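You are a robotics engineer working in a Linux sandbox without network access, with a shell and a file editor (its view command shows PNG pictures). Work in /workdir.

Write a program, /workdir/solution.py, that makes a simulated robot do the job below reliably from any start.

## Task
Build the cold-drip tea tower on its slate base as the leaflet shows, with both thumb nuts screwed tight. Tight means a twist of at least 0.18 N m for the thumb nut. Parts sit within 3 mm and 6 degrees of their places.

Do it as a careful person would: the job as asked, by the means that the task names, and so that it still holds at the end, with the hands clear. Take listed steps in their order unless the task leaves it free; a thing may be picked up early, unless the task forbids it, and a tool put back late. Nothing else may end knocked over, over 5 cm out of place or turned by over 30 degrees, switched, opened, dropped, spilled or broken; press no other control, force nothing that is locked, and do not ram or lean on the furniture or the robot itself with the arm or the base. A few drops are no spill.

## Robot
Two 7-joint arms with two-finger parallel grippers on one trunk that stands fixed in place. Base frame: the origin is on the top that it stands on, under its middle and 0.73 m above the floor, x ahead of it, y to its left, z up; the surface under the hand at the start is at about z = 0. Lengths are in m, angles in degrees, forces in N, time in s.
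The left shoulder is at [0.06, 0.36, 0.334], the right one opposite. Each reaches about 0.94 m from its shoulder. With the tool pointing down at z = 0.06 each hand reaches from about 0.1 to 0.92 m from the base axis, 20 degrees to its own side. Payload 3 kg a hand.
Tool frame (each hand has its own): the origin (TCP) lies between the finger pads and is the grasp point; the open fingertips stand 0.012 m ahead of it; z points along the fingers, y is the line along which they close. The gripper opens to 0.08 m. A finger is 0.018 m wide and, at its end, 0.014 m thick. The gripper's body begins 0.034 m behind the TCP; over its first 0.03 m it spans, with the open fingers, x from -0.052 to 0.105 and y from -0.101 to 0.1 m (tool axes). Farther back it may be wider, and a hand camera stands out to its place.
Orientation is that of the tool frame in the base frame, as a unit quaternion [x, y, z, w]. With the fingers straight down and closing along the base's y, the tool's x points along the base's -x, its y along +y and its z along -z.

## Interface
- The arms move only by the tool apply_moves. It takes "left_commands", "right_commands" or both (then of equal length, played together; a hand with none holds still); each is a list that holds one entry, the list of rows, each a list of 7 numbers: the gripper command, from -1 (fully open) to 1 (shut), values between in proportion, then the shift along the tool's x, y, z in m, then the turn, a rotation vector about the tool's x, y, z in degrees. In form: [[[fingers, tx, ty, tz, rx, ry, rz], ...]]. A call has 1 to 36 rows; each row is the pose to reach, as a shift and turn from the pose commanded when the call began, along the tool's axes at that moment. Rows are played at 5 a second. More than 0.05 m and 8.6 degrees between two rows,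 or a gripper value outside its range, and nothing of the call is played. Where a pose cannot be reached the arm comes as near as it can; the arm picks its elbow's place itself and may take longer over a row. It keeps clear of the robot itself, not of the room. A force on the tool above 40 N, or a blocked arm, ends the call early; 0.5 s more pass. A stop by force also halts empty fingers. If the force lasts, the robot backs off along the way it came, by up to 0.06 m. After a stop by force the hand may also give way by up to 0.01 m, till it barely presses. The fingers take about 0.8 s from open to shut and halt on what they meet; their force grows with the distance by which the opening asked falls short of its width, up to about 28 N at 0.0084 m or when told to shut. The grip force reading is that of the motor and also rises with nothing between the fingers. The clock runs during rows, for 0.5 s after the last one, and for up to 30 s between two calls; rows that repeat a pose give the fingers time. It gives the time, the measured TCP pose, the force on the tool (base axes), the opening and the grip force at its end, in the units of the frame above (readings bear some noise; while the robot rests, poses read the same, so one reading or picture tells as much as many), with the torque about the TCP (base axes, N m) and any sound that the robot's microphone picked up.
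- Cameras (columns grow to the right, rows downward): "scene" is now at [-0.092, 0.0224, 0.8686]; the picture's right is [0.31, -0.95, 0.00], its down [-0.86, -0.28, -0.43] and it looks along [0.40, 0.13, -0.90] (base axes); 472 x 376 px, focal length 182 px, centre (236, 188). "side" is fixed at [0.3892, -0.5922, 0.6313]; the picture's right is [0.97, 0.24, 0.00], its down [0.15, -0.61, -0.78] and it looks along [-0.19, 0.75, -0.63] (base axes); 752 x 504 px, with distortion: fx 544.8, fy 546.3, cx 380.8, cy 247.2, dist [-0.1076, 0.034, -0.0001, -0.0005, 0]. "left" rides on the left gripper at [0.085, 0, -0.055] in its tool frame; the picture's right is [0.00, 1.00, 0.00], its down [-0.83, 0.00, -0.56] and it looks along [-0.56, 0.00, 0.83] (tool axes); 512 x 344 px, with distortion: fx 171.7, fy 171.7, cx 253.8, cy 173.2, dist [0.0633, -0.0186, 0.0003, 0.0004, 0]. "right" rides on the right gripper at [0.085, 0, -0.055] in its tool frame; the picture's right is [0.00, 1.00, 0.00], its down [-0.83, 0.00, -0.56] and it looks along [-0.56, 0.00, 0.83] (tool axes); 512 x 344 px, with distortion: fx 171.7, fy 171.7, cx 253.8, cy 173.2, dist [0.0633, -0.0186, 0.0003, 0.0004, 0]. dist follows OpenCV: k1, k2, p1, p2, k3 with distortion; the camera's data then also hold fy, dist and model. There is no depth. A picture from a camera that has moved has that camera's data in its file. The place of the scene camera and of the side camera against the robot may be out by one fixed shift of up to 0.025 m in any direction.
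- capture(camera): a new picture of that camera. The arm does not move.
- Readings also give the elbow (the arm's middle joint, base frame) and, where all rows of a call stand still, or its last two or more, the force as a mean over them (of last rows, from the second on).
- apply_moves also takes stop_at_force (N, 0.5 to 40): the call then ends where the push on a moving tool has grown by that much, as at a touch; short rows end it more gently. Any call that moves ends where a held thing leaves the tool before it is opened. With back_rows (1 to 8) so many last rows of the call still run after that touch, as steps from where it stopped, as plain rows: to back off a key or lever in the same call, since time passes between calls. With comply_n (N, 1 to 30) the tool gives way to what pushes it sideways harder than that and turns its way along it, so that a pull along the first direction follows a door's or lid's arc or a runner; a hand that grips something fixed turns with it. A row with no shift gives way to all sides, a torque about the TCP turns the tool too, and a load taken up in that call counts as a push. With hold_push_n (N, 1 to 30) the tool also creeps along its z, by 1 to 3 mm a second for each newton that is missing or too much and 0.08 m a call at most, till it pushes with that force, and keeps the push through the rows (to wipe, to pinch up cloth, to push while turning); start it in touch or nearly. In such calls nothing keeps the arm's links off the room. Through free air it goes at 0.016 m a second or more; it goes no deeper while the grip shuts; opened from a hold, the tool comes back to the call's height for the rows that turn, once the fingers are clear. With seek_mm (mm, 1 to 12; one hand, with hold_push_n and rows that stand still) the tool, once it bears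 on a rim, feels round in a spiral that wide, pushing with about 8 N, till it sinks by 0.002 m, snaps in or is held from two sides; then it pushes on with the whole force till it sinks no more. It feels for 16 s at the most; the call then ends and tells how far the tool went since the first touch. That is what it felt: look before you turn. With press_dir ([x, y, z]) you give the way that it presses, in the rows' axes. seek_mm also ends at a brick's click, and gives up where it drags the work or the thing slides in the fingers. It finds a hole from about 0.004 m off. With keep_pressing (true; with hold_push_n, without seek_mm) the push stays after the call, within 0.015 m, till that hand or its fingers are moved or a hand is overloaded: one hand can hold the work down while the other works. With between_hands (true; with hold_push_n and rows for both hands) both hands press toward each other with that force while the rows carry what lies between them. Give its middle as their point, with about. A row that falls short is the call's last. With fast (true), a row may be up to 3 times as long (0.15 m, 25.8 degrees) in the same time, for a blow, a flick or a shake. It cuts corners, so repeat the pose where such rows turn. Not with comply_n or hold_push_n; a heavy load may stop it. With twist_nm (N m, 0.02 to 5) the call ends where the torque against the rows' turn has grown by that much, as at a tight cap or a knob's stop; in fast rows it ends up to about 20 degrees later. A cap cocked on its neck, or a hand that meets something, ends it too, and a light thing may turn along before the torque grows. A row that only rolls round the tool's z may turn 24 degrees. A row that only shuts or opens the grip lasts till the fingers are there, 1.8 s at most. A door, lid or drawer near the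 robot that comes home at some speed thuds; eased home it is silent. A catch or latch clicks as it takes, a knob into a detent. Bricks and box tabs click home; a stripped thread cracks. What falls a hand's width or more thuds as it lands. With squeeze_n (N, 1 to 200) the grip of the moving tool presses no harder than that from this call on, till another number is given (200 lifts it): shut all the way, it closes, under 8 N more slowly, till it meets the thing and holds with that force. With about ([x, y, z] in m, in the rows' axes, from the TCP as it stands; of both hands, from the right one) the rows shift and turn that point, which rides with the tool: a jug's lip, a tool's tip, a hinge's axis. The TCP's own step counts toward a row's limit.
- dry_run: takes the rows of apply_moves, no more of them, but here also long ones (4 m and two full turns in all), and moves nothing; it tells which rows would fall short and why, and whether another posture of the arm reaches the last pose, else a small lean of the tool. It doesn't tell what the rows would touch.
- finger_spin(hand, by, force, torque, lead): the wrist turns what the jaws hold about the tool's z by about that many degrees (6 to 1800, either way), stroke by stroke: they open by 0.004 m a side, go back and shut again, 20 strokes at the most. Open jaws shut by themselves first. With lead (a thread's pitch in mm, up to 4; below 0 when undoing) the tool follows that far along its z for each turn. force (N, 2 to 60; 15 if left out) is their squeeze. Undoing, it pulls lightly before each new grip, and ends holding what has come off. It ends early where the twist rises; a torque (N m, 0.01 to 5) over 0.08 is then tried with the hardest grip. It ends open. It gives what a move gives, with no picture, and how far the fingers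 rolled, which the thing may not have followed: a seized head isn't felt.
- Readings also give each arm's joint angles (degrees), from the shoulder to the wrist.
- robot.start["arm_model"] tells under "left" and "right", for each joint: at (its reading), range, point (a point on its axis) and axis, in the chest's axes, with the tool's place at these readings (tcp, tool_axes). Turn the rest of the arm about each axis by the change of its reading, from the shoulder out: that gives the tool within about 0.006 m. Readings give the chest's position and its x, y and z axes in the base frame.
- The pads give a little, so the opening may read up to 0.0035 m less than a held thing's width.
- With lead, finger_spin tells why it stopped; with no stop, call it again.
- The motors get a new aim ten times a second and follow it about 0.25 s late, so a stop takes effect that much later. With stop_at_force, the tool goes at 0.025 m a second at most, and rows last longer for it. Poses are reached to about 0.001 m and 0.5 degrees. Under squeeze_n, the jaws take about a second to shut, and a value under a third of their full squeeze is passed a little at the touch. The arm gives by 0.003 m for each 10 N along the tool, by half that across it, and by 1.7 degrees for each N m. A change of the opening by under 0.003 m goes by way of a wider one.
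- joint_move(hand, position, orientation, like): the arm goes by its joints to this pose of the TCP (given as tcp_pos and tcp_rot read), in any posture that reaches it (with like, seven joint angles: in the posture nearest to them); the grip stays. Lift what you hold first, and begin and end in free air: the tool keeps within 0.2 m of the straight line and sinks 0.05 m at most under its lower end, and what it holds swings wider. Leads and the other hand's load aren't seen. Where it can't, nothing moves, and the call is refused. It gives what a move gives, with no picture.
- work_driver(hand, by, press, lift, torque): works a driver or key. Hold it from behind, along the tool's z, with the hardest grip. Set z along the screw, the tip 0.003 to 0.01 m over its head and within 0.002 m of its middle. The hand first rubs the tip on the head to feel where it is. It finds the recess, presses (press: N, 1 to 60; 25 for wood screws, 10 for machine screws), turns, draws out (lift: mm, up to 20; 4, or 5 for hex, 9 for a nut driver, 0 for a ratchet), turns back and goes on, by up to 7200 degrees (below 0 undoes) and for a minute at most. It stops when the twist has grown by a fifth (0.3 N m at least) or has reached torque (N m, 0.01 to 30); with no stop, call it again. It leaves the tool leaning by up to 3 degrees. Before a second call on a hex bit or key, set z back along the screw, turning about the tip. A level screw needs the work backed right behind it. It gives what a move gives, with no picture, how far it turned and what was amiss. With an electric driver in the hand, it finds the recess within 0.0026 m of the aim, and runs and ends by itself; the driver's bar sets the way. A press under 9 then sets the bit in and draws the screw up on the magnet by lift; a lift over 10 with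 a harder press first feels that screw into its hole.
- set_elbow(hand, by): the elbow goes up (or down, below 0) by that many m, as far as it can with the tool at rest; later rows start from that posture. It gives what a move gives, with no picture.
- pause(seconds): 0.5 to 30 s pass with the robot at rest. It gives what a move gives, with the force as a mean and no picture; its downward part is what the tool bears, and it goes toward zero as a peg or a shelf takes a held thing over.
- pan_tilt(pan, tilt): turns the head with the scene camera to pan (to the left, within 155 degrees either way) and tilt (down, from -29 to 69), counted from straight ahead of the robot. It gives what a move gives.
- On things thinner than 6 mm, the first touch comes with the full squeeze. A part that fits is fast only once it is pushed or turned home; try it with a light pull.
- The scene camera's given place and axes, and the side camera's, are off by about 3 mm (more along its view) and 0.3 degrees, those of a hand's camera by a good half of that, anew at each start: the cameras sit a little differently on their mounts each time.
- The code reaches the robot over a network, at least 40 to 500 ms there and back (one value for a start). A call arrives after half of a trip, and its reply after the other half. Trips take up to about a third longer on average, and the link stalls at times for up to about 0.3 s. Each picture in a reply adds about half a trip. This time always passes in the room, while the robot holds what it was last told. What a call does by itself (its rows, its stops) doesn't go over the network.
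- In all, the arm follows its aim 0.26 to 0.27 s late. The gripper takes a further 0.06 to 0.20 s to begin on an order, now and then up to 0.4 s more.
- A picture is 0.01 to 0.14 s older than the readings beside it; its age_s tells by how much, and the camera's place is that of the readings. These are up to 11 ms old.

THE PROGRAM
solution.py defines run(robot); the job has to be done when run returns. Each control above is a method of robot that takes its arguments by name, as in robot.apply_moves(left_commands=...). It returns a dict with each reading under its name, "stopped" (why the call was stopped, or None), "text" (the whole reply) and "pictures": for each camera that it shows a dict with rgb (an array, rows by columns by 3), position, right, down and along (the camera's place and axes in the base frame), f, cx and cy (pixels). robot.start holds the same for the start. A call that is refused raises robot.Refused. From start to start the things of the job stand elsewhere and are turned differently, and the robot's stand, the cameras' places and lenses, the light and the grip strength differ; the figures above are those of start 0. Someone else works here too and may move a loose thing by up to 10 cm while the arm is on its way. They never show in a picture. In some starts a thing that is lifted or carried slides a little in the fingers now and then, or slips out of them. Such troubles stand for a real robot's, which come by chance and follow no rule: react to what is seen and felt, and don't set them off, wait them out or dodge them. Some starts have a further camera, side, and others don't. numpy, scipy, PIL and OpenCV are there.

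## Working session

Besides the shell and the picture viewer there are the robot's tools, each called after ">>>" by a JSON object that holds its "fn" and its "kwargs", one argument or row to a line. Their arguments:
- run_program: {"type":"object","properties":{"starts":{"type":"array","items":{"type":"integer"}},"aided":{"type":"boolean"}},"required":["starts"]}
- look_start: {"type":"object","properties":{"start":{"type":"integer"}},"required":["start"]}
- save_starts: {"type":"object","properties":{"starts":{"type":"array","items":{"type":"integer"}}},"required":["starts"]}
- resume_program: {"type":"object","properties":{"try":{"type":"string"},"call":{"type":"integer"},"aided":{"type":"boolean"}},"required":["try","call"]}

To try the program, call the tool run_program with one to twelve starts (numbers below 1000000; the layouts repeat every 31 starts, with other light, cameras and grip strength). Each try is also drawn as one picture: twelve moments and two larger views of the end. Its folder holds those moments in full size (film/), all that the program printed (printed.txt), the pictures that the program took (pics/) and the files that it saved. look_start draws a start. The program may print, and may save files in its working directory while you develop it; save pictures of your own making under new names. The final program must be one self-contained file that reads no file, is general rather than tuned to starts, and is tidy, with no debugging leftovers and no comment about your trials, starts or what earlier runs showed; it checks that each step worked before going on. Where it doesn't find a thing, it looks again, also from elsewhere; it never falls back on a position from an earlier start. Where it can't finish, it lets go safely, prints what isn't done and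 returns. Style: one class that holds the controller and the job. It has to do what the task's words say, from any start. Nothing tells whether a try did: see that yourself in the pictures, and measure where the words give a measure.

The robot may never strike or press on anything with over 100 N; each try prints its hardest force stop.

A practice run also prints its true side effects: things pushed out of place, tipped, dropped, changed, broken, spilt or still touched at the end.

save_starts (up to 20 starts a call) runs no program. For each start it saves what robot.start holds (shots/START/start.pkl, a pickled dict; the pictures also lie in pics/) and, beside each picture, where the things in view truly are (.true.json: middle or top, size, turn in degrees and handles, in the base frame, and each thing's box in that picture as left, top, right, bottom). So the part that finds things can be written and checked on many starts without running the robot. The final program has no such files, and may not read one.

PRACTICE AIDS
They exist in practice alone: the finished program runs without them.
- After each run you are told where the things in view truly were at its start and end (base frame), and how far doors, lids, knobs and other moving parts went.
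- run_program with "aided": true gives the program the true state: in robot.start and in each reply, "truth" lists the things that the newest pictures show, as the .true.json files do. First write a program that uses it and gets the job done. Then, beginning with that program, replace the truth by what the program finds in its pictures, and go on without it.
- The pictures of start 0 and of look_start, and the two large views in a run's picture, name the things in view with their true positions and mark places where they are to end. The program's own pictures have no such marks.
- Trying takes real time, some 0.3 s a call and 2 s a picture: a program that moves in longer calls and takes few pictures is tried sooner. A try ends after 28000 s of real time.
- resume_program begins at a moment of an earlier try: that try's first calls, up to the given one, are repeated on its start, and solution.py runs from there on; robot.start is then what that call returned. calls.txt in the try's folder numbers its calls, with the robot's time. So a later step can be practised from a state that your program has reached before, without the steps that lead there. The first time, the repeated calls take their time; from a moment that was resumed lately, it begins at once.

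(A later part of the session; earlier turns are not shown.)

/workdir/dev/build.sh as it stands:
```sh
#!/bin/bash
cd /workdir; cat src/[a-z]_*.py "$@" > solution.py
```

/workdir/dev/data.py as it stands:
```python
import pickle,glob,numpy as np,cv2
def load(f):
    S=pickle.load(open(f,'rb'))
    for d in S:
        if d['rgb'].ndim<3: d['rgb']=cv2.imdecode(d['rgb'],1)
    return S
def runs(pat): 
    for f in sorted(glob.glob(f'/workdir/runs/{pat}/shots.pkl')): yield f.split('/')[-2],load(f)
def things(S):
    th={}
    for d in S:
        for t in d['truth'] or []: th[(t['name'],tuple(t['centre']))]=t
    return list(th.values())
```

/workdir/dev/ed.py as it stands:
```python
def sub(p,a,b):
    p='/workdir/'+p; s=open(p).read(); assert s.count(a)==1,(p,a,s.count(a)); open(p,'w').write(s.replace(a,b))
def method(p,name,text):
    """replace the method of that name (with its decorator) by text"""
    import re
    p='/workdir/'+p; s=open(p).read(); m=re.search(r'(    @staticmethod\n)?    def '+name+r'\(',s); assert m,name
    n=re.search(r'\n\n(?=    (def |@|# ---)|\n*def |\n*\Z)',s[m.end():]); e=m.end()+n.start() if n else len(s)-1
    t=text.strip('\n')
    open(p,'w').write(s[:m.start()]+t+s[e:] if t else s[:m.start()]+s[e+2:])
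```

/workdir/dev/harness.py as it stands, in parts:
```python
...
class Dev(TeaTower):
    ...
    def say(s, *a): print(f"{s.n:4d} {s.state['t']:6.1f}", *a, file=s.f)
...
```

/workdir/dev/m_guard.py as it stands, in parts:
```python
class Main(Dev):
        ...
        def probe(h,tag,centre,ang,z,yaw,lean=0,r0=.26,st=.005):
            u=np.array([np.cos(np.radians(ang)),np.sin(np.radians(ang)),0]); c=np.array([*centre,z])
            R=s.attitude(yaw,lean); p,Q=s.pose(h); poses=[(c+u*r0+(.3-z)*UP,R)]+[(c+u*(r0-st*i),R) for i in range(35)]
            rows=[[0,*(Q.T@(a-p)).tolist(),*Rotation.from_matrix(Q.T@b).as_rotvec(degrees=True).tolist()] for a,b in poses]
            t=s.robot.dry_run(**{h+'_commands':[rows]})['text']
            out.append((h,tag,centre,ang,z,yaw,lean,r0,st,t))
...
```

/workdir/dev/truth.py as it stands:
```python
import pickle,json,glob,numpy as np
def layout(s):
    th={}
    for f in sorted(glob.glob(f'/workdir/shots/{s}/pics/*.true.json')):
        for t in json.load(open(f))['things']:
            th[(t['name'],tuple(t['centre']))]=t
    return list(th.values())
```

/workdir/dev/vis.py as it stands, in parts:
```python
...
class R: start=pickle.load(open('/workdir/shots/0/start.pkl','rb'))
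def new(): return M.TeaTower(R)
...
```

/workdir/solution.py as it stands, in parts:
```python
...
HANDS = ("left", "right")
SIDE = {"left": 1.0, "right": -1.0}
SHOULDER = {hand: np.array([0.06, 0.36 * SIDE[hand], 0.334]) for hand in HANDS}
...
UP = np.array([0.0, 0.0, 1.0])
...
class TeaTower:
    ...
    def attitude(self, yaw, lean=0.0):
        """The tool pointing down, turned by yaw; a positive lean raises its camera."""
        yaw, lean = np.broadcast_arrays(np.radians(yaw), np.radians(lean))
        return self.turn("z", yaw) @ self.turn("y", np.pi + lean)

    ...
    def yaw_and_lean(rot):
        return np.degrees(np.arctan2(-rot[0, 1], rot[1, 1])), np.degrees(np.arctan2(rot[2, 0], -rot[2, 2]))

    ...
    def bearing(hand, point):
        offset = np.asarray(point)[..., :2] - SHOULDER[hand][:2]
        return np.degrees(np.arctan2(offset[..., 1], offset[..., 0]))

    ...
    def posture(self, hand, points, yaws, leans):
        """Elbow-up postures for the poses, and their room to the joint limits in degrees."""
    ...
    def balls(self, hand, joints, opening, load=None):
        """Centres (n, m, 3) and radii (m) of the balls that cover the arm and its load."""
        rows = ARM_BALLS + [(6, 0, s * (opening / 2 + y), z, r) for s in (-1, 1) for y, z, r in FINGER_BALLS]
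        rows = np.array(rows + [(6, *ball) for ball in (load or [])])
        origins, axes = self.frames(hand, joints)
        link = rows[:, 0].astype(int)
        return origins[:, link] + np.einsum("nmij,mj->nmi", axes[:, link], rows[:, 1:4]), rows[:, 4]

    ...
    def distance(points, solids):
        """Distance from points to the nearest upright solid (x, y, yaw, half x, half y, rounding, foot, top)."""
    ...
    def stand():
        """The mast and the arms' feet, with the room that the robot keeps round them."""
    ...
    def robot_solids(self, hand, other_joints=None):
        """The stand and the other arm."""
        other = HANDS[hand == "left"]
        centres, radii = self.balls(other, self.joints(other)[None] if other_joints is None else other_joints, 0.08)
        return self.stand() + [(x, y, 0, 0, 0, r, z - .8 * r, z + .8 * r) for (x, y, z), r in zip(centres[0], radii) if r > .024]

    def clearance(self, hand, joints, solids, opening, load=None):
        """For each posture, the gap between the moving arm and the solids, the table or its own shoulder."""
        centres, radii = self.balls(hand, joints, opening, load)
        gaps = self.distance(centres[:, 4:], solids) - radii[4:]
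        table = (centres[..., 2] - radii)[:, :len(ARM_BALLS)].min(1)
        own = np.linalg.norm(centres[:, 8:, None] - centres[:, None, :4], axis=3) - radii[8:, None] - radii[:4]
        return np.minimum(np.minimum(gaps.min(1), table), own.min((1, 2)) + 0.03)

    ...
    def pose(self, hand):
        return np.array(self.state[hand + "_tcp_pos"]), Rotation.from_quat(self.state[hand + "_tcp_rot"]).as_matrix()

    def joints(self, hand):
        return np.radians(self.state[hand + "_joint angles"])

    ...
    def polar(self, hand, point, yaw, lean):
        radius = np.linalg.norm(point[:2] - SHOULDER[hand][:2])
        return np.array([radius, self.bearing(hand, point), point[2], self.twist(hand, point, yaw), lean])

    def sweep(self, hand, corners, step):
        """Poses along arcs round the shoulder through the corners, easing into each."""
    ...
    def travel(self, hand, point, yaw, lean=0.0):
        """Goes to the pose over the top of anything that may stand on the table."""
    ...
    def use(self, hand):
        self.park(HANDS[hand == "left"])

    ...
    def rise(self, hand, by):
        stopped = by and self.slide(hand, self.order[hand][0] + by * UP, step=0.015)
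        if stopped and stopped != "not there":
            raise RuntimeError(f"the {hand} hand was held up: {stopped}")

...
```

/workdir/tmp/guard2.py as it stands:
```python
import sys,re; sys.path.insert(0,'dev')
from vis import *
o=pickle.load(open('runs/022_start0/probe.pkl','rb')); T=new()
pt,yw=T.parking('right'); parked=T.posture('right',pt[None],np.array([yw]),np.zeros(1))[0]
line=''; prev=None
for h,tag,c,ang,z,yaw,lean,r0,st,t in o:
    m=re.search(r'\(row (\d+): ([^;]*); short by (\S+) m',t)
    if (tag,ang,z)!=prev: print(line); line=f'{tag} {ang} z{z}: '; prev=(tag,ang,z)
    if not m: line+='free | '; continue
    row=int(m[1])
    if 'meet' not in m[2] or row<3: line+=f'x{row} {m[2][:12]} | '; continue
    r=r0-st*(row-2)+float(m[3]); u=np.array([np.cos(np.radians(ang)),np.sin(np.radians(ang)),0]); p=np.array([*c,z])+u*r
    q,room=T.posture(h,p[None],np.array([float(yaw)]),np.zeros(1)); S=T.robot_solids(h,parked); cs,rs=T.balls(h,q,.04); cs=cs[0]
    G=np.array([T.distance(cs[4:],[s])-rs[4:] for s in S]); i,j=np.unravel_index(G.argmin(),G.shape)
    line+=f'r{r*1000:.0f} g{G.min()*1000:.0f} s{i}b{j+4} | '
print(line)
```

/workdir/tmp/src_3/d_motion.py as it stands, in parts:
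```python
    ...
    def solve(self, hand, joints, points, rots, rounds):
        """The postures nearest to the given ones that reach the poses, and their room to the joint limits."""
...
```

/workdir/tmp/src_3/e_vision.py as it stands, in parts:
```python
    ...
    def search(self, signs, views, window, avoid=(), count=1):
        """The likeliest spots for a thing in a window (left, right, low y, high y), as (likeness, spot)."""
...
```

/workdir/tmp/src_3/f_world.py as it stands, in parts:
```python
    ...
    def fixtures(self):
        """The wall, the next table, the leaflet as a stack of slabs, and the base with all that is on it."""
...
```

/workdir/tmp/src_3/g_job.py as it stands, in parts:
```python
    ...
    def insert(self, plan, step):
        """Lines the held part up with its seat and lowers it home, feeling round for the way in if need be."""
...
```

```bash
cd /workdir && python3 - <<'P'
import sys; sys.path.insert(0,'dev')
from truth import layout
import numpy as np
rows=[]
for n in range(31):
    for t in layout(n):
        if t['name'] in('leaflet',): continue
        c=np.array(t['centre'])
        d=min(np.hypot(c[0]-.06,c[1]-.36),np.hypot(c[0]-.06,c[1]+.36))
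        if d<.2 or c[0]<.12: rows.append((round(d,3),n,t['name'],t['centre'][:2]))
for r in sorted(rows): print(r)
P
```

```text
(np.float64(0.121), 26, 'pillar', [0.176, 0.393])
(np.float64(0.122), 24, 'thumb nut', [0.177, 0.394])
(np.float64(0.131), 7, 'leaf chamber', [0.189, 0.381])
(np.float64(0.131), 30, 'thumb nut', [0.057, 0.229])
(np.float64(0.133), 7, 'globe lid', [0.105, -0.235])
(np.float64(0.134), 20, 'pillar', [0.145, 0.464])
(np.float64(0.138), 23, 'carafe', [0.109, 0.231])
(np.float64(0.14), 12, 'pillar', [0.115, -0.231])
(np.float64(0.14), 22, 'leaf chamber', [0.199, 0.34])
(np.float64(0.141), 26, 'thumb nut', [0.197, 0.325])
(np.float64(0.142), 21, 'drip valve', [0.174, -0.276])
(np.float64(0.145), 26, 'thumb nut', [0.096, -0.22])
(np.float64(0.149), 0, 'leaf chamber', [0.209, 0.353])
(np.float64(0.151), 10, 'carafe', [0.21, 0.345])
(np.float64(0.153), 2, 'carafe', [0.197, 0.429])
(np.float64(0.153), 20, 'leaf chamber', [0.168, 0.251])
(np.float64(0.153), 22, 'thumb nut', [0.138, 0.492])
(np.float64(0.156), 19, 'pillar', [0.18, 0.26])
(np.float64(0.157), 1, 'filter', [0.095, 0.207])
(np.float64(0.159), 24, 'leaf chamber', [0.063, 0.201])
(np.float64(0.159), 27, 'pillar', [0.214, 0.398])
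(np.float64(0.161), 14, 'carafe', [0.179, 0.469])
(np.float64(0.162), 8, 'thumb nut', [0.216, 0.317])
(np.float64(0.163), 6, 'globe lid', [0.054, -0.197])
(np.float64(0.167), 15, 'filter', [0.217, 0.302])
(np.float64(0.169), 2, 'thumb nut', [0.11, 0.199])
(np.float64(0.17), 9, 'pillar', [0.156, -0.22])
(np.float64(0.171), 17, 'leaf chamber', [0.201, 0.457])
(np.float64(0.171), 23, 'filter', [0.229, -0.333])
(np.float64(0.172), 6, 'leaf chamber', [0.217, 0.289])
(np.float64(0.172), 29, 'carafe', [0.224, 0.308])
(np.float64(0.178), 10, 'leaf chamber', [-0.012, 0.197])
(np.float64(0.18), 11, 'drip valve', [0.073, -0.18])
(np.float64(0.18), 15, 'leaf chamber', [0.132, 0.525])
(np.float64(0.182), 4, 'pillar', [0.152, 0.203])
(np.float64(0.182), 18, 'leaf chamber', [0.129, 0.528])
(np.float64(0.186), 10, 'filter', [0.206, -0.244])
(np.float64(0.187), 9, 'leaf chamber', [0.141, 0.191])
(np.float64(0.188), 0, 'thumb nut', [0.155, 0.198])
(np.float64(0.19), 1, 'thumb nut', [0.122, -0.18])
(np.float64(0.19), 1, 'yoke', [0.229, 0.446])
(np.float64(0.191), 10, 'globe lid', [0.089, -0.171])
(np.float64(0.196), 8, 'filter', [0.213, 0.237])
(np.float64(0.196), 13, 'pillar', [0.096, 0.167])
(np.float64(0.197), 13, 'thumb nut', [0.229, 0.462])
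(np.float64(0.197), 22, 'filter', [0.192, -0.214])
(np.float64(0.198), 19, 'drip valve', [0.159, -0.189])
(np.float64(0.2), 7, 'pillar', [0.111, 0.167])
(np.float64(0.2), 16, 'carafe', [0.257, 0.326])
(np.float64(0.221), 17, 'pillar', [0.07, 0.139])
(np.float64(0.232), 19, 'thumb nut', [0.082, 0.129])
(np.float64(0.239), 11, 'leaf chamber', [0.112, 0.127])
(np.float64(0.245), 16, 'drip valve', [0.119, -0.122])
(np.float64(0.262), 29, 'drip valve', [0.048, -0.098])
(np.float64(0.292), 0, 'filter', [0.097, 0.07])
(np.float64(0.318), 19, 'pillar', [0.11, 0.046])
(np.float64(0.352), 6, 'thumb nut', [0.11, -0.012])
```

```bash
cd /workdir && cat dev/m_guard.py; ls runs/022_start0 runs/025_start24; OMP_NUM_THREADS=1 python3 tmp/guard2.py | cut -c1-220
```

```text
class Main(Dev):
    def main(s):
        for hand in HANDS: s.rise(hand, max(0.36 - s.pose(hand)[0][2], 0))
        s.base=np.array([.3,0,0]); s.leaflet=np.array([.9,0,0]); out=[]
        def probe(h,tag,centre,ang,z,yaw,lean=0,r0=.26,st=.005):
            u=np.array([np.cos(np.radians(ang)),np.sin(np.radians(ang)),0]); c=np.array([*centre,z])
            R=s.attitude(yaw,lean); p,Q=s.pose(h); poses=[(c+u*r0+(.3-z)*UP,R)]+[(c+u*(r0-st*i),R) for i in range(35)]
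            rows=[[0,*(Q.T@(a-p)).tolist(),*Rotation.from_matrix(Q.T@b).as_rotvec(degrees=True).tolist()] for a,b in poses]
            t=s.robot.dry_run(**{h+'_commands':[rows]})['text']
            out.append((h,tag,centre,ang,z,yaw,lean,r0,st,t))
        h='left'; s.use(h); s.travel(h,np.array([.3,-.15,.35]),-60)
        for ang in (20,55,90):
            for z in (.02,.06,.1,.14,.2,.26):
                for dy in (0,45,90,135,180): probe(h,'foot',(.06,-.36),ang,z,ang+dy-180)
        s.travel(h,np.array([.3,0,.35]),-60)
        for ang in (0,45,-45):
            for z in (.02,.06,.1,.14,.2,.26):
                for dy in (0,90,180): probe(h,'mast',(0,0),ang,z,ang+dy-180,r0=.22)
        pickle.dump(out,open('probe.pkl','wb'))
runs/022_start0:
calls.txt
film
film.png
log.txt
marks.pkl
pics
printed.txt
probe.pkl
shots.pkl
solution.py

runs/025_start24:
calls.txt
film
film.png
log.txt
marks.pkl
pics
printed.txt
shots.pkl
solution.py

foot 20 z0.02: r156 g4 s27b12 | r170 g0 s24b17 | r207 g4 s24b17 | r165 g-4 s24b17 | r213 g-2 s24b63 | 
foot 20 z0.06: r173 g1 s27b12 | r173 g1 s27b12 | r208 g7 s24b24 | r174 g2 s27b12 | r213 g-2 s24b63 | 
foot 20 z0.1: r181 g9 s27b12 | r182 g10 s27b12 | r205 g8 s24b45 | r181 g9 s27b12 | r200 g5 s24b63 | 
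foot 20 z0.14: r184 g12 s27b13 | r185 g13 s27b12 | r185 g-27 s27b16 | r184 g-18 s27b16 | r184 g1 s21b63 | 
foot 20 z0.2: r185 g12 s27b62 | r185 g12 s27b60 | r226 g6 s27b17 | r200 g-3 s27b17 | r185 g-12 s27b63 | 
foot 20 z0.26: r200 g27 s27b61 | r193 g19 s27b59 | r242 g21 s27b17 | r221 g18 s27b17 | r247 g15 s27b63 | 
foot 55 z0.02: r157 g7 s24b61 | r168 g-1 s24b17 | r209 g6 s24b17 | r169 g-0 s24b17 | r214 g-1 s24b63 | 
foot 55 z0.06: r157 g7 s24b59 | r168 g4 s24b17 | r209 g8 s24b24 | r169 g1 s24b63 | r215 g0 s24b63 | 
foot 55 z0.1: r157 g23 s24b59 | r168 g6 s24b31 | r205 g8 s24b31 | r168 g6 s24b45 | r204 g6 s24b63 | 
foot 55 z0.14: r143 g-7 s28b12 | r146 g-5 s28b12 | r170 g-1 s27b16 | r147 g-24 s27b16 | r176 g-7 s21b63 | 
foot 55 z0.2: r158 g-4 s28b12 | r158 g-4 s28b12 | r183 g7 s27b17 | r176 g3 s27b17 | r157 g-26 s21b63 | 
foot 55 z0.26: r170 g-22 s29b12 | r169 g-23 s29b12 | r193 g-15 s28b16 | r190 g-3 s29b12 | r201 g8 s29b12 | 
foot 90 z0.02: r155 g5 s24b59 | x2 the arm woul | x2 the arm woul | x1 the arm woul | x1 the arm woul | 
foot 90 z0.06: r156 g6 s24b59 | x2 the arm woul | x2 the arm woul | x1 the arm woul | x1 the arm woul | 
foot 90 z0.1: r156 g22 s24b59 | x2 the arm woul | r204 g7 s24b31 | x1 the arm woul | x1 the arm woul | 
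foot 90 z0.14: r134 g-15 s28b12 | r153 g-12 s26b16 | r182 g11 s21b17 | x1 the arm woul | x1 the arm woul | 
foot 90 z0.2: r159 g-5 s28b12 | r167 g-0 s26b17 | r178 g7 s21b17 | x1 the arm woul | x1 the arm woul | 
foot 90 z0.26: r177 g-19 s29b12 | r177 g-19 s29b12 | r180 g-29 s28b16 | x1 the arm woul | x1 the arm woul | 
mast 0 z0.02: r88 g-30 s1b59 | r138 g-35 s1b24 | r145 g-33 s1b63 | 
mast 0 z0.06: r71 g-16 s1b36 | r124 g-16 s1b31 | r124 g-7 s1b63 | 
mast 0 z0.1: r63 g-11 s1b66 | r112 g-0 s1b68 | r115 g4 s2b63 | 
mast 0 z0.14: r54 g13 s3b61 | r102 g7 s3b24 | r105 g-4 s3b63 | 
mast 0 z0.2: free | r89 g5 s4b31 | r92 g-3 s5b63 | 
mast 0 z0.26: free | r75 g-1 s5b31 | r78 g-10 s6b63 | 
mast 45 z0.02: x2 joint 2, 4 a | x2 joint 2, 4 a | x2 joint 2, 4 a | 
mast 45 z0.06: x2 joint 2, 4 a | x2 joint 2, 4 a | x2 joint 2, 4 a | 
mast 45 z0.1: x2 joint 2, 4 a | x2 joint 2, 4 a | x2 joint 2, 4 a | 
mast 45 z0.14: x2 joint 2, 4 a | x2 joint 2, 4 a | x2 joint 2, 4 a | 
mast 45 z0.2: x2 joint 2, 4 a | x2 joint 2, 4 a | x2 joint 2, 4 a | 
mast 45 z0.26: free | r79 g-2 s5b45 | r94 g6 s6b63 | 
mast -45 z0.02: r89 g-24 s1b59 | r139 g-21 s0b24 | r146 g-27 s0b63 | 
mast -45 z0.06: r73 g-11 s1b36 | r133 g-16 s1b45 | r130 g-7 s1b63 | 
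mast -45 z0.1: r68 g-10 s1b67 | r119 g11 s2b31 | r124 g7 s2b63 | 
mast -45 z0.14: r61 g8 s3b61 | r110 g9 s3b31 | r120 g6 s3b63 | 
mast -45 z0.2: free | r98 g5 s4b31 | r98 g1 s4b63 | 
mast -45 z0.26: free | r77 g-3 s5b31 | free | 
```

```bash
cd /workdir && python3 - <<'P'
import pickle,glob,numpy as np
for n in sorted(int(f.split('/')[1]) for f in glob.glob('shots/*/start.pkl'))[:31]:
    s=pickle.load(open(f'shots/{n}/start.pkl','rb'))
    print(n,np.round(s['pictures']['scene']['position'],3),s['head pan, tilt'],s['chest position'], s['arm_model']['left']['point'][0] if 'point' in s['arm_model']['left'] else list(s['arm_model']['left'].keys()))
P
python3 - <<'P'
import pickle
o=pickle.load(open('/workdir/runs/022_start0/probe.pkl','rb'))
for x in o[:3]+o[60:62]: print(x[-1][:700]); print()
P
```

```text
0 [-0.092  0.022  0.869] [18.2, 64.8] [0.0001, -0.0, 0.3339] [0.06, 0.36, 0.0]
1 [-0.096  0.019  0.865] [16.4, 68.0] [-0.0001, -0.0002, 0.334] [0.06, 0.36, 0.0]
2 [-0.088  0.014  0.87 ] [11.4, 63.5] [0.0002, -0.0, 0.3338] [0.06, 0.36, 0.0]
3 [-0.085  0.013  0.872] [9.7, 61.9] [-0.0001, -0.0001, 0.3341] [0.06, 0.36, 0.0]
4 [-0.089  0.009  0.869] [7.3, 64.8] [-0.0001, 0.0002, 0.3341] [0.06, 0.36, 0.0]
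5 [-0.088  0.039  0.878] [28.6, 57.9] [-0.0, 0.0001, 0.334] [0.06, 0.36, 0.0]
6 [-0.085  0.005  0.872] [4.1, 62.3] [-0.0, -0.0, 0.334] [0.06, 0.36, 0.0]
7 [-0.09   0.012  0.868] [9.5, 65.2] [0.0, 0.0, 0.3341] [0.06, 0.36, 0.0]
8 [-0.089  0.006  0.868] [5.1, 65.1] [-0.0001, -0.0, 0.334] [0.06, 0.36, 0.0]
9 [-0.089  0.005  0.868] [4.0, 65.0] [-0.0, -0.0001, 0.3339] [0.06, 0.36, 0.0]
10 [-0.096  0.004  0.864] [4.0, 68.9] [-0.0, 0.0, 0.3339] [0.06, 0.36, 0.0]
11 [-0.092 -0.002  0.866] [-1.3, 66.9] [0.0001, 0.0002, 0.3341] [0.06, 0.36, 0.0]
12 [-0.092  0.017  0.868] [13.7, 65.6] [0.0, 0.0002, 0.3339] [0.06, 0.36, 0.0]
13 [-0.104  0.033  0.864] [30.2, 68.8] [0.0, -0.0001, 0.3341] [0.06, 0.36, 0.0]
14 [-0.093  0.022  0.868] [17.9, 65.7] [0.0, 0.0001, 0.3341] [0.06, 0.36, 0.0]
15 [-0.086  0.029  0.875] [21.5, 60.1] [-0.0001, 0.0, 0.334] [0.06, 0.36, 0.0]
16 [-0.091  0.026  0.87 ] [20.4, 63.3] [0.0001, -0.0, 0.334] [0.06, 0.36, 0.0]
17 [-0.092  0.022  0.868] [17.8, 65.1] [-0.0, -0.0001, 0.3339] [0.06, 0.36, 0.0]
18 [-0.083  0.026  0.877] [18.9, 58.8] [-0.0001, -0.0, 0.3342] [0.06, 0.36, 0.0]
19 [-0.089  0.013  0.869] [10.7, 64.6] [-0.0, -0.0, 0.334] [0.06, 0.36, 0.0]
20 [-0.092  0.019  0.868] [15.9, 65.2] [-0.0001, -0.0001, 0.334] [0.06, 0.36, 0.0]
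21 [-0.088  0.002  0.869] [2.0, 64.6] [-0.0002, -0.0, 0.334] [0.06, 0.36, 0.0]
22 [-0.092  0.014  0.867] [11.9, 65.9] [-0.0, -0.0, 0.334] [0.06, 0.36, 0.0]
23 [-0.09   0.004  0.868] [3.5, 65.6] [0.0001, 0.0001, 0.3339] [0.06, 0.36, 0.0]
24 [-0.09   0.013  0.868] [10.4, 65.2] [0.0001, 0.0001, 0.334] [0.06, 0.36, 0.0]
25 [-0.087  0.011  0.87 ] [8.8, 63.5] [-0.0, -0.0, 0.334] [0.06, 0.36, 0.0]
26 [-0.09   0.007  0.868] [5.6, 65.4] [-0.0, 0.0002, 0.334] [0.06, 0.36, 0.0]
27 [-0.089  0.026  0.872] [20.0, 62.2] [0.0001, 0.0, 0.3338] [0.06, 0.36, 0.0]
28 [-0.095  0.037  0.871] [29.5, 62.7] [-0.0001, -0.0, 0.3341] [0.06, 0.36, 0.0]
29 [-0.094  0.006  0.865] [5.1, 67.9] [-0.0001, 0.0002, 0.334] [0.06, 0.36, 0.0]
30 [-0.091  0.015  0.868] [12.5, 65.4] [-0.0, -0.0, 0.3339] [0.06, 0.36, 0.0]
left hand would fall short: row 24, 25, 26, 27, 28, 29, 30, 31, 32, 33, 34, 35, 36 (row 24: the arm would meet the robot's body; short by 0.006 m and 0.0 degrees; no clear posture reaches the last pose from here)

left hand would fall short: row 21, 22, 23, 24, 25, 26, 27, 28, 29, 30, 31, 32, 33, 34, 35, 36 (row 21: the arm would meet the robot's body; short by 0.005 m and 0.0 degrees; no clear posture reaches the last pose from here)

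left hand would fall short: row 14, 15, 16, 17, 18, 19, 20, 21, 22, 23, 24, 25, 26, 27, 28, 29, 30, 31, 32, 33, 34, 35, 36 (row 14: the arm would meet the robot's body; short by 0.007 m and 0.0 degrees; no clear posture reaches the last pose from here)

left hand would fall short: row 24, 25, 26, 27, 28, 29, 30, 31, 32, 33, 34, 35, 36 (row 24: the arm would meet the robot's body; short by 0.005 m and 0.0 degrees; no clear posture reaches the last pose from here)

left hand would fall short: row 2, 3, 4, 5, 6, 19, 20, 21, 22, 23, 24, 25, 26, 27, 28, 29, 30, 31, 32, 33, 34, 35, 36 (row 2: the arm would meet the robot's body; short by 0.111 m and 0.0 degrees; no clear posture reaches the last pose from here)
```

View /workdir/runs/030_start61/film.png

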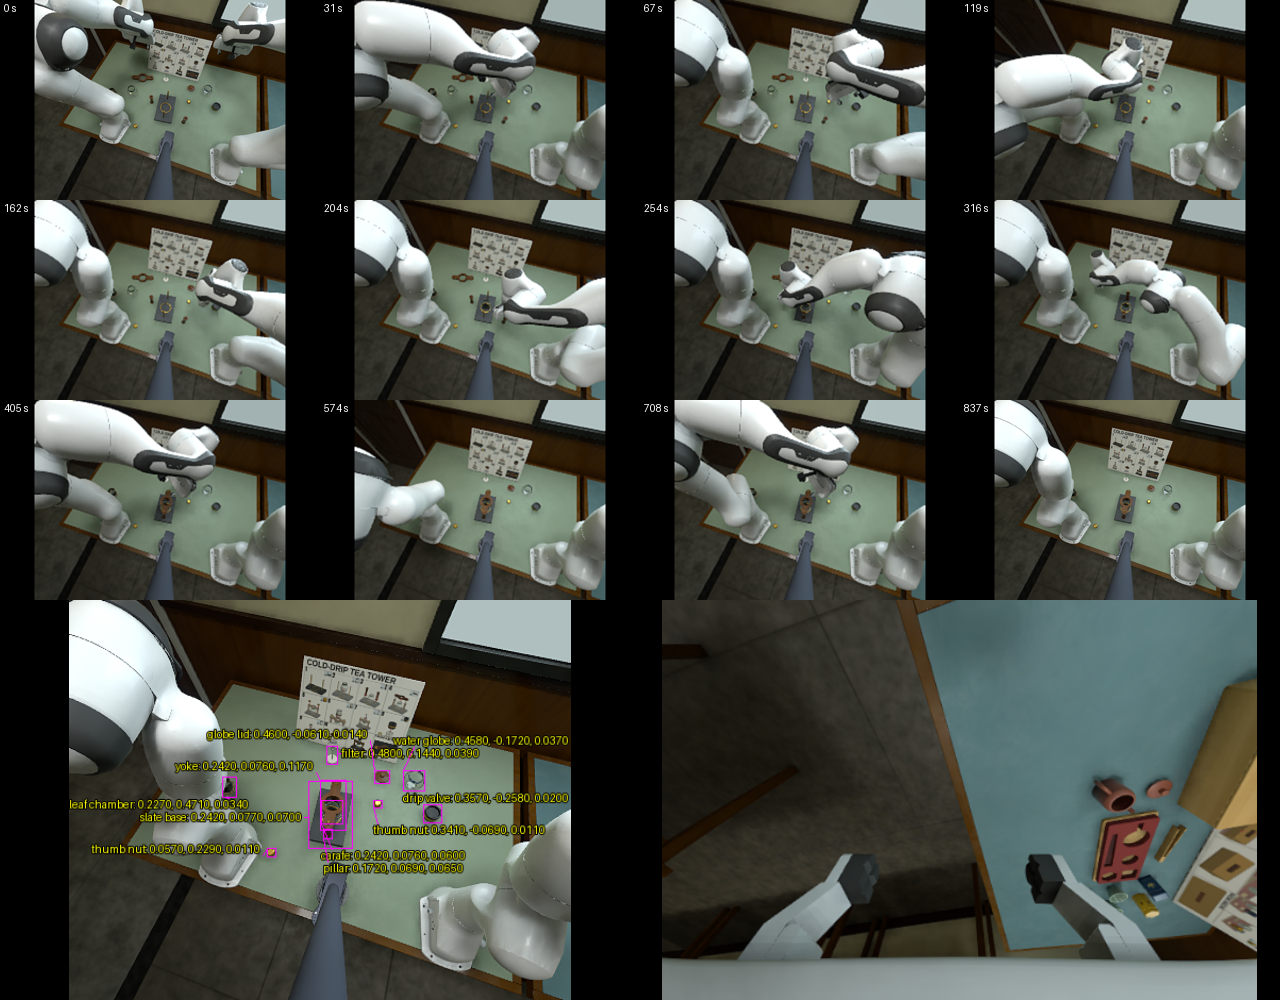

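```bash
cd /workdir && cat > dev/m_guard3.py <<'E'
class Main(Dev):
    def parking(s, hand):
        point = np.array([-0.08, 0.9 * SIDE[hand], 0.36]); return point, s.bearing(hand, point)
    def main(s):
        for hand in HANDS: s.rise(hand, max(0.36 - s.pose(hand)[0][2], 0))
        s.base=np.array([.3,0,0]); s.leaflet=np.array([.9,0,0]); out=[]; rng=np.random.default_rng(1)
        st=s.stand(); mast=st[:16]
        def dry(h,poses):
            p,Q=s.order[h]; g=float(1-s.opening[h]/.04)
            rows=[[g,*(Q.T@(a-p)).tolist(),*Rotation.from_matrix(Q.T@b).as_rotvec(degrees=True).tolist()] for a,b in poses]
            try: return s.robot.dry_run(**{h+'_commands':[rows]})['text']
            except s.robot.Refused as e: return 'REF '+str(e)
        def sample(h,foot,n,leans,sector):
            o=HANDS[h=='left']; S=s.robot_solids(h); feet=st[16:]; rest=[x for x in S if not any(x is y or tuple(x)==tuple(y) for y in feet)]
            k=0
            for _ in range(20000):
                ang=np.radians(rng.uniform(*sector)); u=np.array([np.cos(ang),np.sin(ang),0])
                end=SHOULDER[foot]*(1,1,0)+u*rng.uniform(.07,.17)+UP*rng.uniform(.012,.16 if rng.random()<.6 else .06)
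                d=UP*1.0 if rng.random()<.5 else u; yaw=rng.uniform(0,360); lean=float(rng.choice(leans))
                pts=end+np.outer(np.linspace(.15,0,51),d)
                q,room=s.posture(h,pts[::10],np.full(6,yaw),np.full(6,lean))
                if room.min()<4: continue
                q,room=s.posture(h,pts,np.full(51,yaw),np.full(51,lean))
                c,r=s.balls(h,q,s.opening[h]); g=(s.distance(c[:,4:],feet)-r[4:]).min(1); g2=(s.distance(c[:,4:],rest)-r[4:]).min(1)
                hit=np.flatnonzero(g<0)
                if not len(hit) or hit[0]<22 or g[hit[0]-22]<.02 or g2[:hit[0]].min()<.02: continue
                pts=pts[hit[0]-22]-np.outer(np.arange(30)*.003,d); R=s.attitude(yaw,lean)
                a=s.polar(h,s.order[h][0],*s.yaw_and_lean(s.order[h][1])); b=s.polar(h,pts[0]+u*.04+UP*.05,yaw,lean); m=b.copy(); m[0]=a[0]; m[1]=(a[1]+b[1])/2; m[2]=a[2]
                lead=s.sweep(h,[a,m,b],.04); lead=[lead[i] for i in np.linspace(0,len(lead)-1,7).astype(int)[1:]]
                t=dry(h,lead+[(p,R) for p in pts]); out.append(dict(h=h,foot=foot,pts=pts,yaw=yaw,lean=lean,open=s.opening[h],text=t,lead=6,other=s.joints(o),q=None)); k+=1
                if k>=n: break
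        for h in HANDS:
            o=HANDS[h=='left']; sd=SIDE[h]; s.use(h)
            for op in (.046,.072):
                s.opening[h]=op; s.travel(h,np.array([.33,-.15*sd,.25]),-60*sd)
                sample(h,o,110,(0,0,15,-15,25,-25,35,-35),(-20*sd,100*sd)[::int(sd)])
                s.travel(h,np.array([.36,.33*sd,.25]),0,35)
                sample(h,h,50,(35,45,55,60,70),(-110*sd,60*sd)[::int(sd)])
            # near the mast: real postures, short dry runs
            S=s.robot_solids(h); k=0; s.opening[h]=.046
            for _ in range(20000):
                own=rng.random()<.3
                p=np.array([rng.uniform(-.03,.16),(rng.uniform(.05,.24) if own else -rng.uniform(.0,.25))*sd,rng.uniform(.1,.46 if own else .3)]); yaw=rng.uniform(0,360); lean=float(rng.choice((25,35,45,55) if own else (0,0,15,-15,25,-25,35)))
                q,room=s.posture(h,p[None],np.array([yaw]),np.array([lean]))
                if room[0]<8: continue
                c,r=s.balls(h,q,.046); g=(s.distance(c[0,4:],mast[2:])-r[4:]); 
                if not .025<g.min()<.04 or s.clearance(h,q,S,.046)[0]<.024 or (not own and g.argmin()>10 and rng.random()<.7): continue
                try: s.travel(h,p,yaw,lean)
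                except RuntimeError as e: s.say('SKIP',e); s.barred=[]; continue
                c0=c[0,4+g.argmin()]; v=np.array([-0.15*(c0[2]+.05),0,c0[2]])-c0; v/=np.linalg.norm(v)
                for _ in range(6):
                    d=v+rng.normal(size=3)*.5; d/=np.linalg.norm(d); pts=s.order[h][0]+np.outer(np.arange(1,37)*.004,d)
                    out.append(dict(h=h,foot='mast',pts=pts,yaw=yaw,lean=lean,open=.046,text=dry(h,[(x,s.order[h][1]) for x in pts]),lead=0,other=s.joints(o),q=s.joints(h)))
                k+=1
                if k>=22: break
            try: s.travel(h,np.array([.35,.2*sd,.36]),0)
            except RuntimeError as e: s.say('SKIP',e)
            pickle.dump(out,open('probe.pkl','wb'))
E
dev/build.sh dev/harness.py dev/m_guard3.py; python3 -c "import ast;ast.parse(open('solution.py').read())"; python3 - <<'P'
import sys; sys.path.insert(0,'dev')
from truth import layout
for t in layout(3): print(t['name'],t['centre'])
P
```

```text
slate base [0.227, 0.101, 0.07]
carafe [0.25, 0.487, 0.04]
pillar [0.424, 0.182, 0.045]
pillar [0.127, 0.016, 0.045]
yoke [0.424, 0.434, 0.007]
leaf chamber [0.357, 0.083, 0.034]
filter [0.285, -0.049, 0.039]
drip valve [0.416, -0.329, 0.02]
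water globe [0.43, -0.119, 0.037]
globe lid [0.45, 0.087, 0.014]
thumb nut [0.36, 0.241, 0.011]
thumb nut [0.269, -0.176, 0.011]
leaflet [0.607, 0.062, 0.133]
```

```bash
cd /workdir && python3 - <<'P'
import sys; sys.path.insert(0,'dev')
from truth import layout
print([t['yaw'] for t in layout(3) if 'base' in t['name']])
from ed import sub
y=[t['yaw'] for t in layout(3) if 'base' in t['name']][0]
sub('dev/m_guard3.py',"s.base=np.array([.3,0,0]); s.leaflet=np.array([.9,0,0])",f"s.base=np.array([.227,.101,{y}]); s.leaflet=np.array([.607,.062,0])")
sub('dev/m_guard3.py',"rng.uniform(.1,.46 if own else .3)","rng.uniform(.12,.46 if own else .3)")
sub('dev/m_guard3.py',"s.clearance(h,q,S,.046)[0]<.024","s.clearance(h,q,S+s.fixtures(),.046)[0]<.024")
P
dev/build.sh dev/harness.py dev/m_guard3.py
```

```text
[93.0]
```

>>> {"fn": "run_program", "kwargs": {
  "starts": [3],
  "aided": true
}}

```text
start 3: the program ran to its end; ended at 820 s after 1103 calls; force stops 0; side effects: none; picture: runs/031_start3/film.png
truly, at the start (base frame, m): slate base middle [0.227, 0.101, 0.07], turned 93.0 degrees; carafe middle [0.25, 0.487, 0.04], turned -10.0 degrees; pillar middle [0.424, 0.182, 0.045], turned 52.0 degrees; pillar middle [0.127, 0.016, 0.045], turned 76.0 degrees; yoke middle [0.424, 0.434, 0.007], turned 75.0 degrees; leaf chamber middle [0.357, 0.083, 0.034], turned -153.0 degrees; filter middle [0.285, -0.049, 0.039], turned -57.0 degrees; drip valve middle [0.416, -0.329, 0.02], turned -19.0 degrees; water globe middle [0.43, -0.119, 0.037], turned -140.0 degrees; globe lid middle [0.45, 0.087, 0.014], turned -70.0 degrees; thumb nut middle [0.36, 0.241, 0.011], turned -100.0 degrees; thumb nut middle [0.269, -0.176, 0.011], turned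 -134.0 degrees; leaflet middle [0.607, 0.062, 0.133], turned -89.0 degrees
truly, at the end (base frame, m): slate base middle [0.227, 0.101, 0.07], turned 93.0 degrees; carafe middle [0.25, 0.487, 0.04], turned -10.0 degrees; pillar middle [0.424, 0.182, 0.045], turned 52.0 degrees; pillar middle [0.127, 0.016, 0.045], turned 76.0 degrees; yoke middle [0.424, 0.434, 0.007], turned 75.0 degrees; leaf chamber middle [0.357, 0.083, 0.034], turned -153.0 degrees; filter middle [0.285, -0.049, 0.039], turned -57.0 degrees; drip valve middle [0.416, -0.329, 0.02], turned -19.0 degrees; water globe middle [0.43, -0.119, 0.037], turned -140.0 degrees; globe lid middle [0.45, 0.087, 0.014], turned -70.0 degrees; thumb nut middle [0.36, 0.241, 0.011], turned -100.0 degrees; thumb nut middle [0.269, -0.176, 0.011], turned -134.0 degrees
built 0 cpu 196
```

```bash
cd /workdir && cat > tmp/gp.py <<'E'
import sys,re; sys.path.insert(0,'dev')
from vis import *
import collections
O=pickle.load(open('runs/031_start3/probe.pkl','rb')); T=new(); D=[]; why=collections.Counter()
for o in O:
    t=o['text']; m=re.search(r'fall short: row ([\d, ]+) \(row (\d+): ([^;]*); short by (\S+) m',t)
    if not m: why[o['foot']=='mast',t[:30]]+=1; k=None
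    else:
        rows=[int(x) for x in m[1].split(',')]; k=int(m[2])-o['lead']-1
        if k<1 or 'meet' not in m[3]: why[o['foot']=='mast','early' if k<1 else m[3][:20]]+=1; continue
        why[o['foot']=='mast',m[3]]+=1
    h=o['h']; R=T.attitude(o['yaw'],o['lean'])
    if o['q'] is None: q,_=T.posture(h,o['pts'],np.full(len(o['pts']),o['yaw']),np.full(len(o['pts']),o['lean']))
    else:
        q=[]; j=o['q'][None]
        for p in o['pts']: j,_=T.solve(h,j,p[None],R[None],3); q.append(j[0])
        q=np.array(q)
    D.append(dict(o,k=k,qs=q,why=m[3] if m else None,short=float(m[4]) if m else 0))
print(why); pickle.dump(D,open('tmp/gp.pkl','wb'))
st=T.stand(); res=collections.defaultdict(list)
for d in D:
    if d['k'] is None or 'body' not in d['why']: continue
    c,r=T.balls(d['h'],d['qs'][d['k']-1:d['k']+1],d['open']); c=c.mean(0)
    G=np.array([T.distance(c[4:],[s])-r[4:] for s in st]); i,j=np.unravel_index(G.argmin(),G.shape)
    j+=4; part='b%d'%j if j<17 else 'palm1' if j<24 else 'palm2' if j<31 else 'palm3' if j<59 else 'bump' if j<63 else 'cam' if j<66 else 'fing'
    res[('mast%d'%i if i<16 else 'foot%d'%((i-16)%5)),part].append(G.min()*1000)
for k,v in sorted(res.items()): print(k,len(v),np.round(np.percentile(v,[0,25,50,75,100])))
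E
OMP_NUM_THREADS=1 python3 tmp/gp.py; grep -c SKIP runs/031_start3/log.txt; grep SKIP runs/031_start3/log.txt | cut -c1-100 | head -20
```

```text
Counter({(False, "the arm would meet the robot's body"): 557, (True, "the arm would meet the robot's body"): 197, (True, 'every row is in reach'): 52, (False, 'the arm would meet the other arm'): 44, (False, 'early'): 38, (True, 'the arm would meet the other arm'): 9, (True, 'early'): 6, (False, 'every row is in reach'): 1})
('foot0', 'cam') 3 [-4. -3. -2. 13. 28.]
('foot0', 'palm3') 1 [39. 39. 39. 39. 39.]
('foot3', 'b13') 3 [-7. -5. -3. -3. -3.]
('foot3', 'b15') 7 [-18. -13. -10.  -7.  -4.]
('foot3', 'b16') 10 [-9. -7. -5. -4. -1.]
('foot3', 'bump') 30 [ 1.  7.  9. 11. 13.]
('foot3', 'cam') 67 [-12.  -5.  -2.  -1.   8.]
('foot3', 'fing') 98 [-8.  3.  8. 11. 16.]
('foot3', 'palm1') 92 [-11.   0.   2.   3.   6.]
('foot3', 'palm2') 21 [-6.  2.  3.  5.  8.]
('foot3', 'palm3') 227 [-8.  2.  3.  5. 27.]
('foot4', 'fing') 1 [-9. -9. -9. -9. -9.]
('mast1', 'palm1') 1 [-27. -27. -27. -27. -27.]
('mast1', 'palm2') 1 [-14. -14. -14. -14. -14.]
('mast10', 'b10') 4 [-44. -40. -31. -21. -13.]
('mast10', 'b12') 2 [-16. -15. -14. -13. -13.]
('mast10', 'b9') 3 [-46. -44. -43. -27. -11.]
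('mast2', 'cam') 1 [-2. -2. -2. -2. -2.]
('mast2', 'palm3') 3 [2. 3. 4. 5. 6.]
('mast3', 'cam') 1 [3. 3. 3. 3. 3.]
('mast3', 'palm1') 1 [-4. -4. -4. -4. -4.]
('mast3', 'palm2') 1 [-0. -0. -0. -0. -0.]
('mast3', 'palm3') 7 [-3. -1.  2.  5.  6.]
('mast4', 'b16') 1 [-18. -18. -18. -18. -18.]
('mast4', 'bump') 5 [-11.   3.   3.  10.  17.]
('mast4', 'cam') 5 [-7. -7. -5. -3.  0.]
('mast4', 'palm1') 2 [-3. -3. -3. -2. -2.]
('mast4', 'palm2') 2 [-4. -3. -3. -2. -1.]
('mast4', 'palm3') 17 [-11.  -3.  -0.  33.  37.]
('mast5', 'b11') 2 [-12.  -8.  -4.   0.   4.]
('mast5', 'b12') 2 [-17.  -8.   1.  10.  19.]
('mast5', 'b16') 3 [-24. -21. -19. -15. -12.]
('mast5', 'bump') 1 [4. 4. 4. 4. 4.]
('mast5', 'cam') 10 [-18.  -9.  -8.  -6.   4.]
('mast5', 'fing') 1 [-2. -2. -2. -2. -2.]
('mast5', 'palm1') 2 [-4. -3. -2. -1. -0.]
('mast5', 'palm2') 2 [-4. -3. -2. -1. -1.]
('mast5', 'palm3') 6 [-5. -3. -1. -1.  0.]
('mast6', 'b10') 13 [-59. -28. -23. -14.   3.]
('mast6', 'b11') 4 [ 4.  9. 16. 21. 24.]
('mast6', 'b12') 1 [-16. -16. -16. -16. -16.]
('mast6', 'b13') 3 [-16. -15. -13. -11.  -9.]
('mast6', 'b16') 2 [-19. -16. -13.  -9.  -6.]
('mast6', 'cam') 8 [-15. -12. -11.  -9.  -4.]
('mast6', 'palm1') 4 [-19. -16. -14. -10.  -4.]
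('mast6', 'palm2') 2 [-5. -4. -3. -2. -1.]
('mast6', 'palm3') 17 [-10.  -7.  -6.  -3.  10.]
('mast7', 'b10') 4 [-36. -31. -15.  -0.   1.]
('mast7', 'b12') 2 [-4. -4. -4. -4. -4.]
('mast7', 'cam') 3 [-4. -4. -3. -1.  2.]
('mast7', 'palm3') 2 [6. 6. 7. 8. 9.]
('mast8', 'b10') 12 [-50. -33. -29. -16. -10.]
('mast8', 'b11') 1 [-17. -17. -17. -17. -17.]
('mast8', 'b12') 4 [-9. -7. -4. -1.  1.]
('mast8', 'b15') 1 [-13. -13. -13. -13. -13.]
('mast8', 'b9') 1 [-22. -22. -22. -22. -22.]
('mast8', 'cam') 1 [-1. -1. -1. -1. -1.]
('mast8', 'palm3') 1 [3. 3. 3. 3. 3.]
('mast9', 'b10') 11 [-52. -38. -26. -15.  -8.]
('mast9', 'b12') 1 [-1. -1. -1. -1. -1.]
('mast9', 'b13') 1 [-11. -11. -11. -11. -11.]
('mast9', 'b16') 2 [-35. -32. -30. -27. -25.]
('mast9', 'b9') 2 [-45. -43. -41. -39. -37.]
('mast9', 'palm2') 3 [4. 5. 6. 6. 6.]
('mast9', 'palm3') 2 [1. 1. 2. 2. 2.]
15
  20  161.4 SKIP the left hand did not get through: no way
  28  201.4 SKIP the left hand did not get through: no way
  37  246.2 SKIP the left hand did not get through: not there
  43  271.0 SKIP the left hand did not get through: not there
  45  273.1 SKIP the left hand did not get through: not there
  47  275.1 SKIP the left hand did not get through: not there
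  58  319.5 SKIP the left hand did not get through: not there
  63  338.5 SKIP the left hand did not get through: not there
  65  341.0 SKIP the left hand did not get through: not there
  67  348.1 SKIP the left hand did not get through: not there
  73  362.9 SKIP the left hand did not get through: not there
  75  365.6 SKIP the left hand did not get through: not there
  77  367.8 SKIP the left hand did not get through: not there
  89  426.1 SKIP the left hand did not get through: not there
 120  675.5 SKIP the right hand did not get through: no way
```

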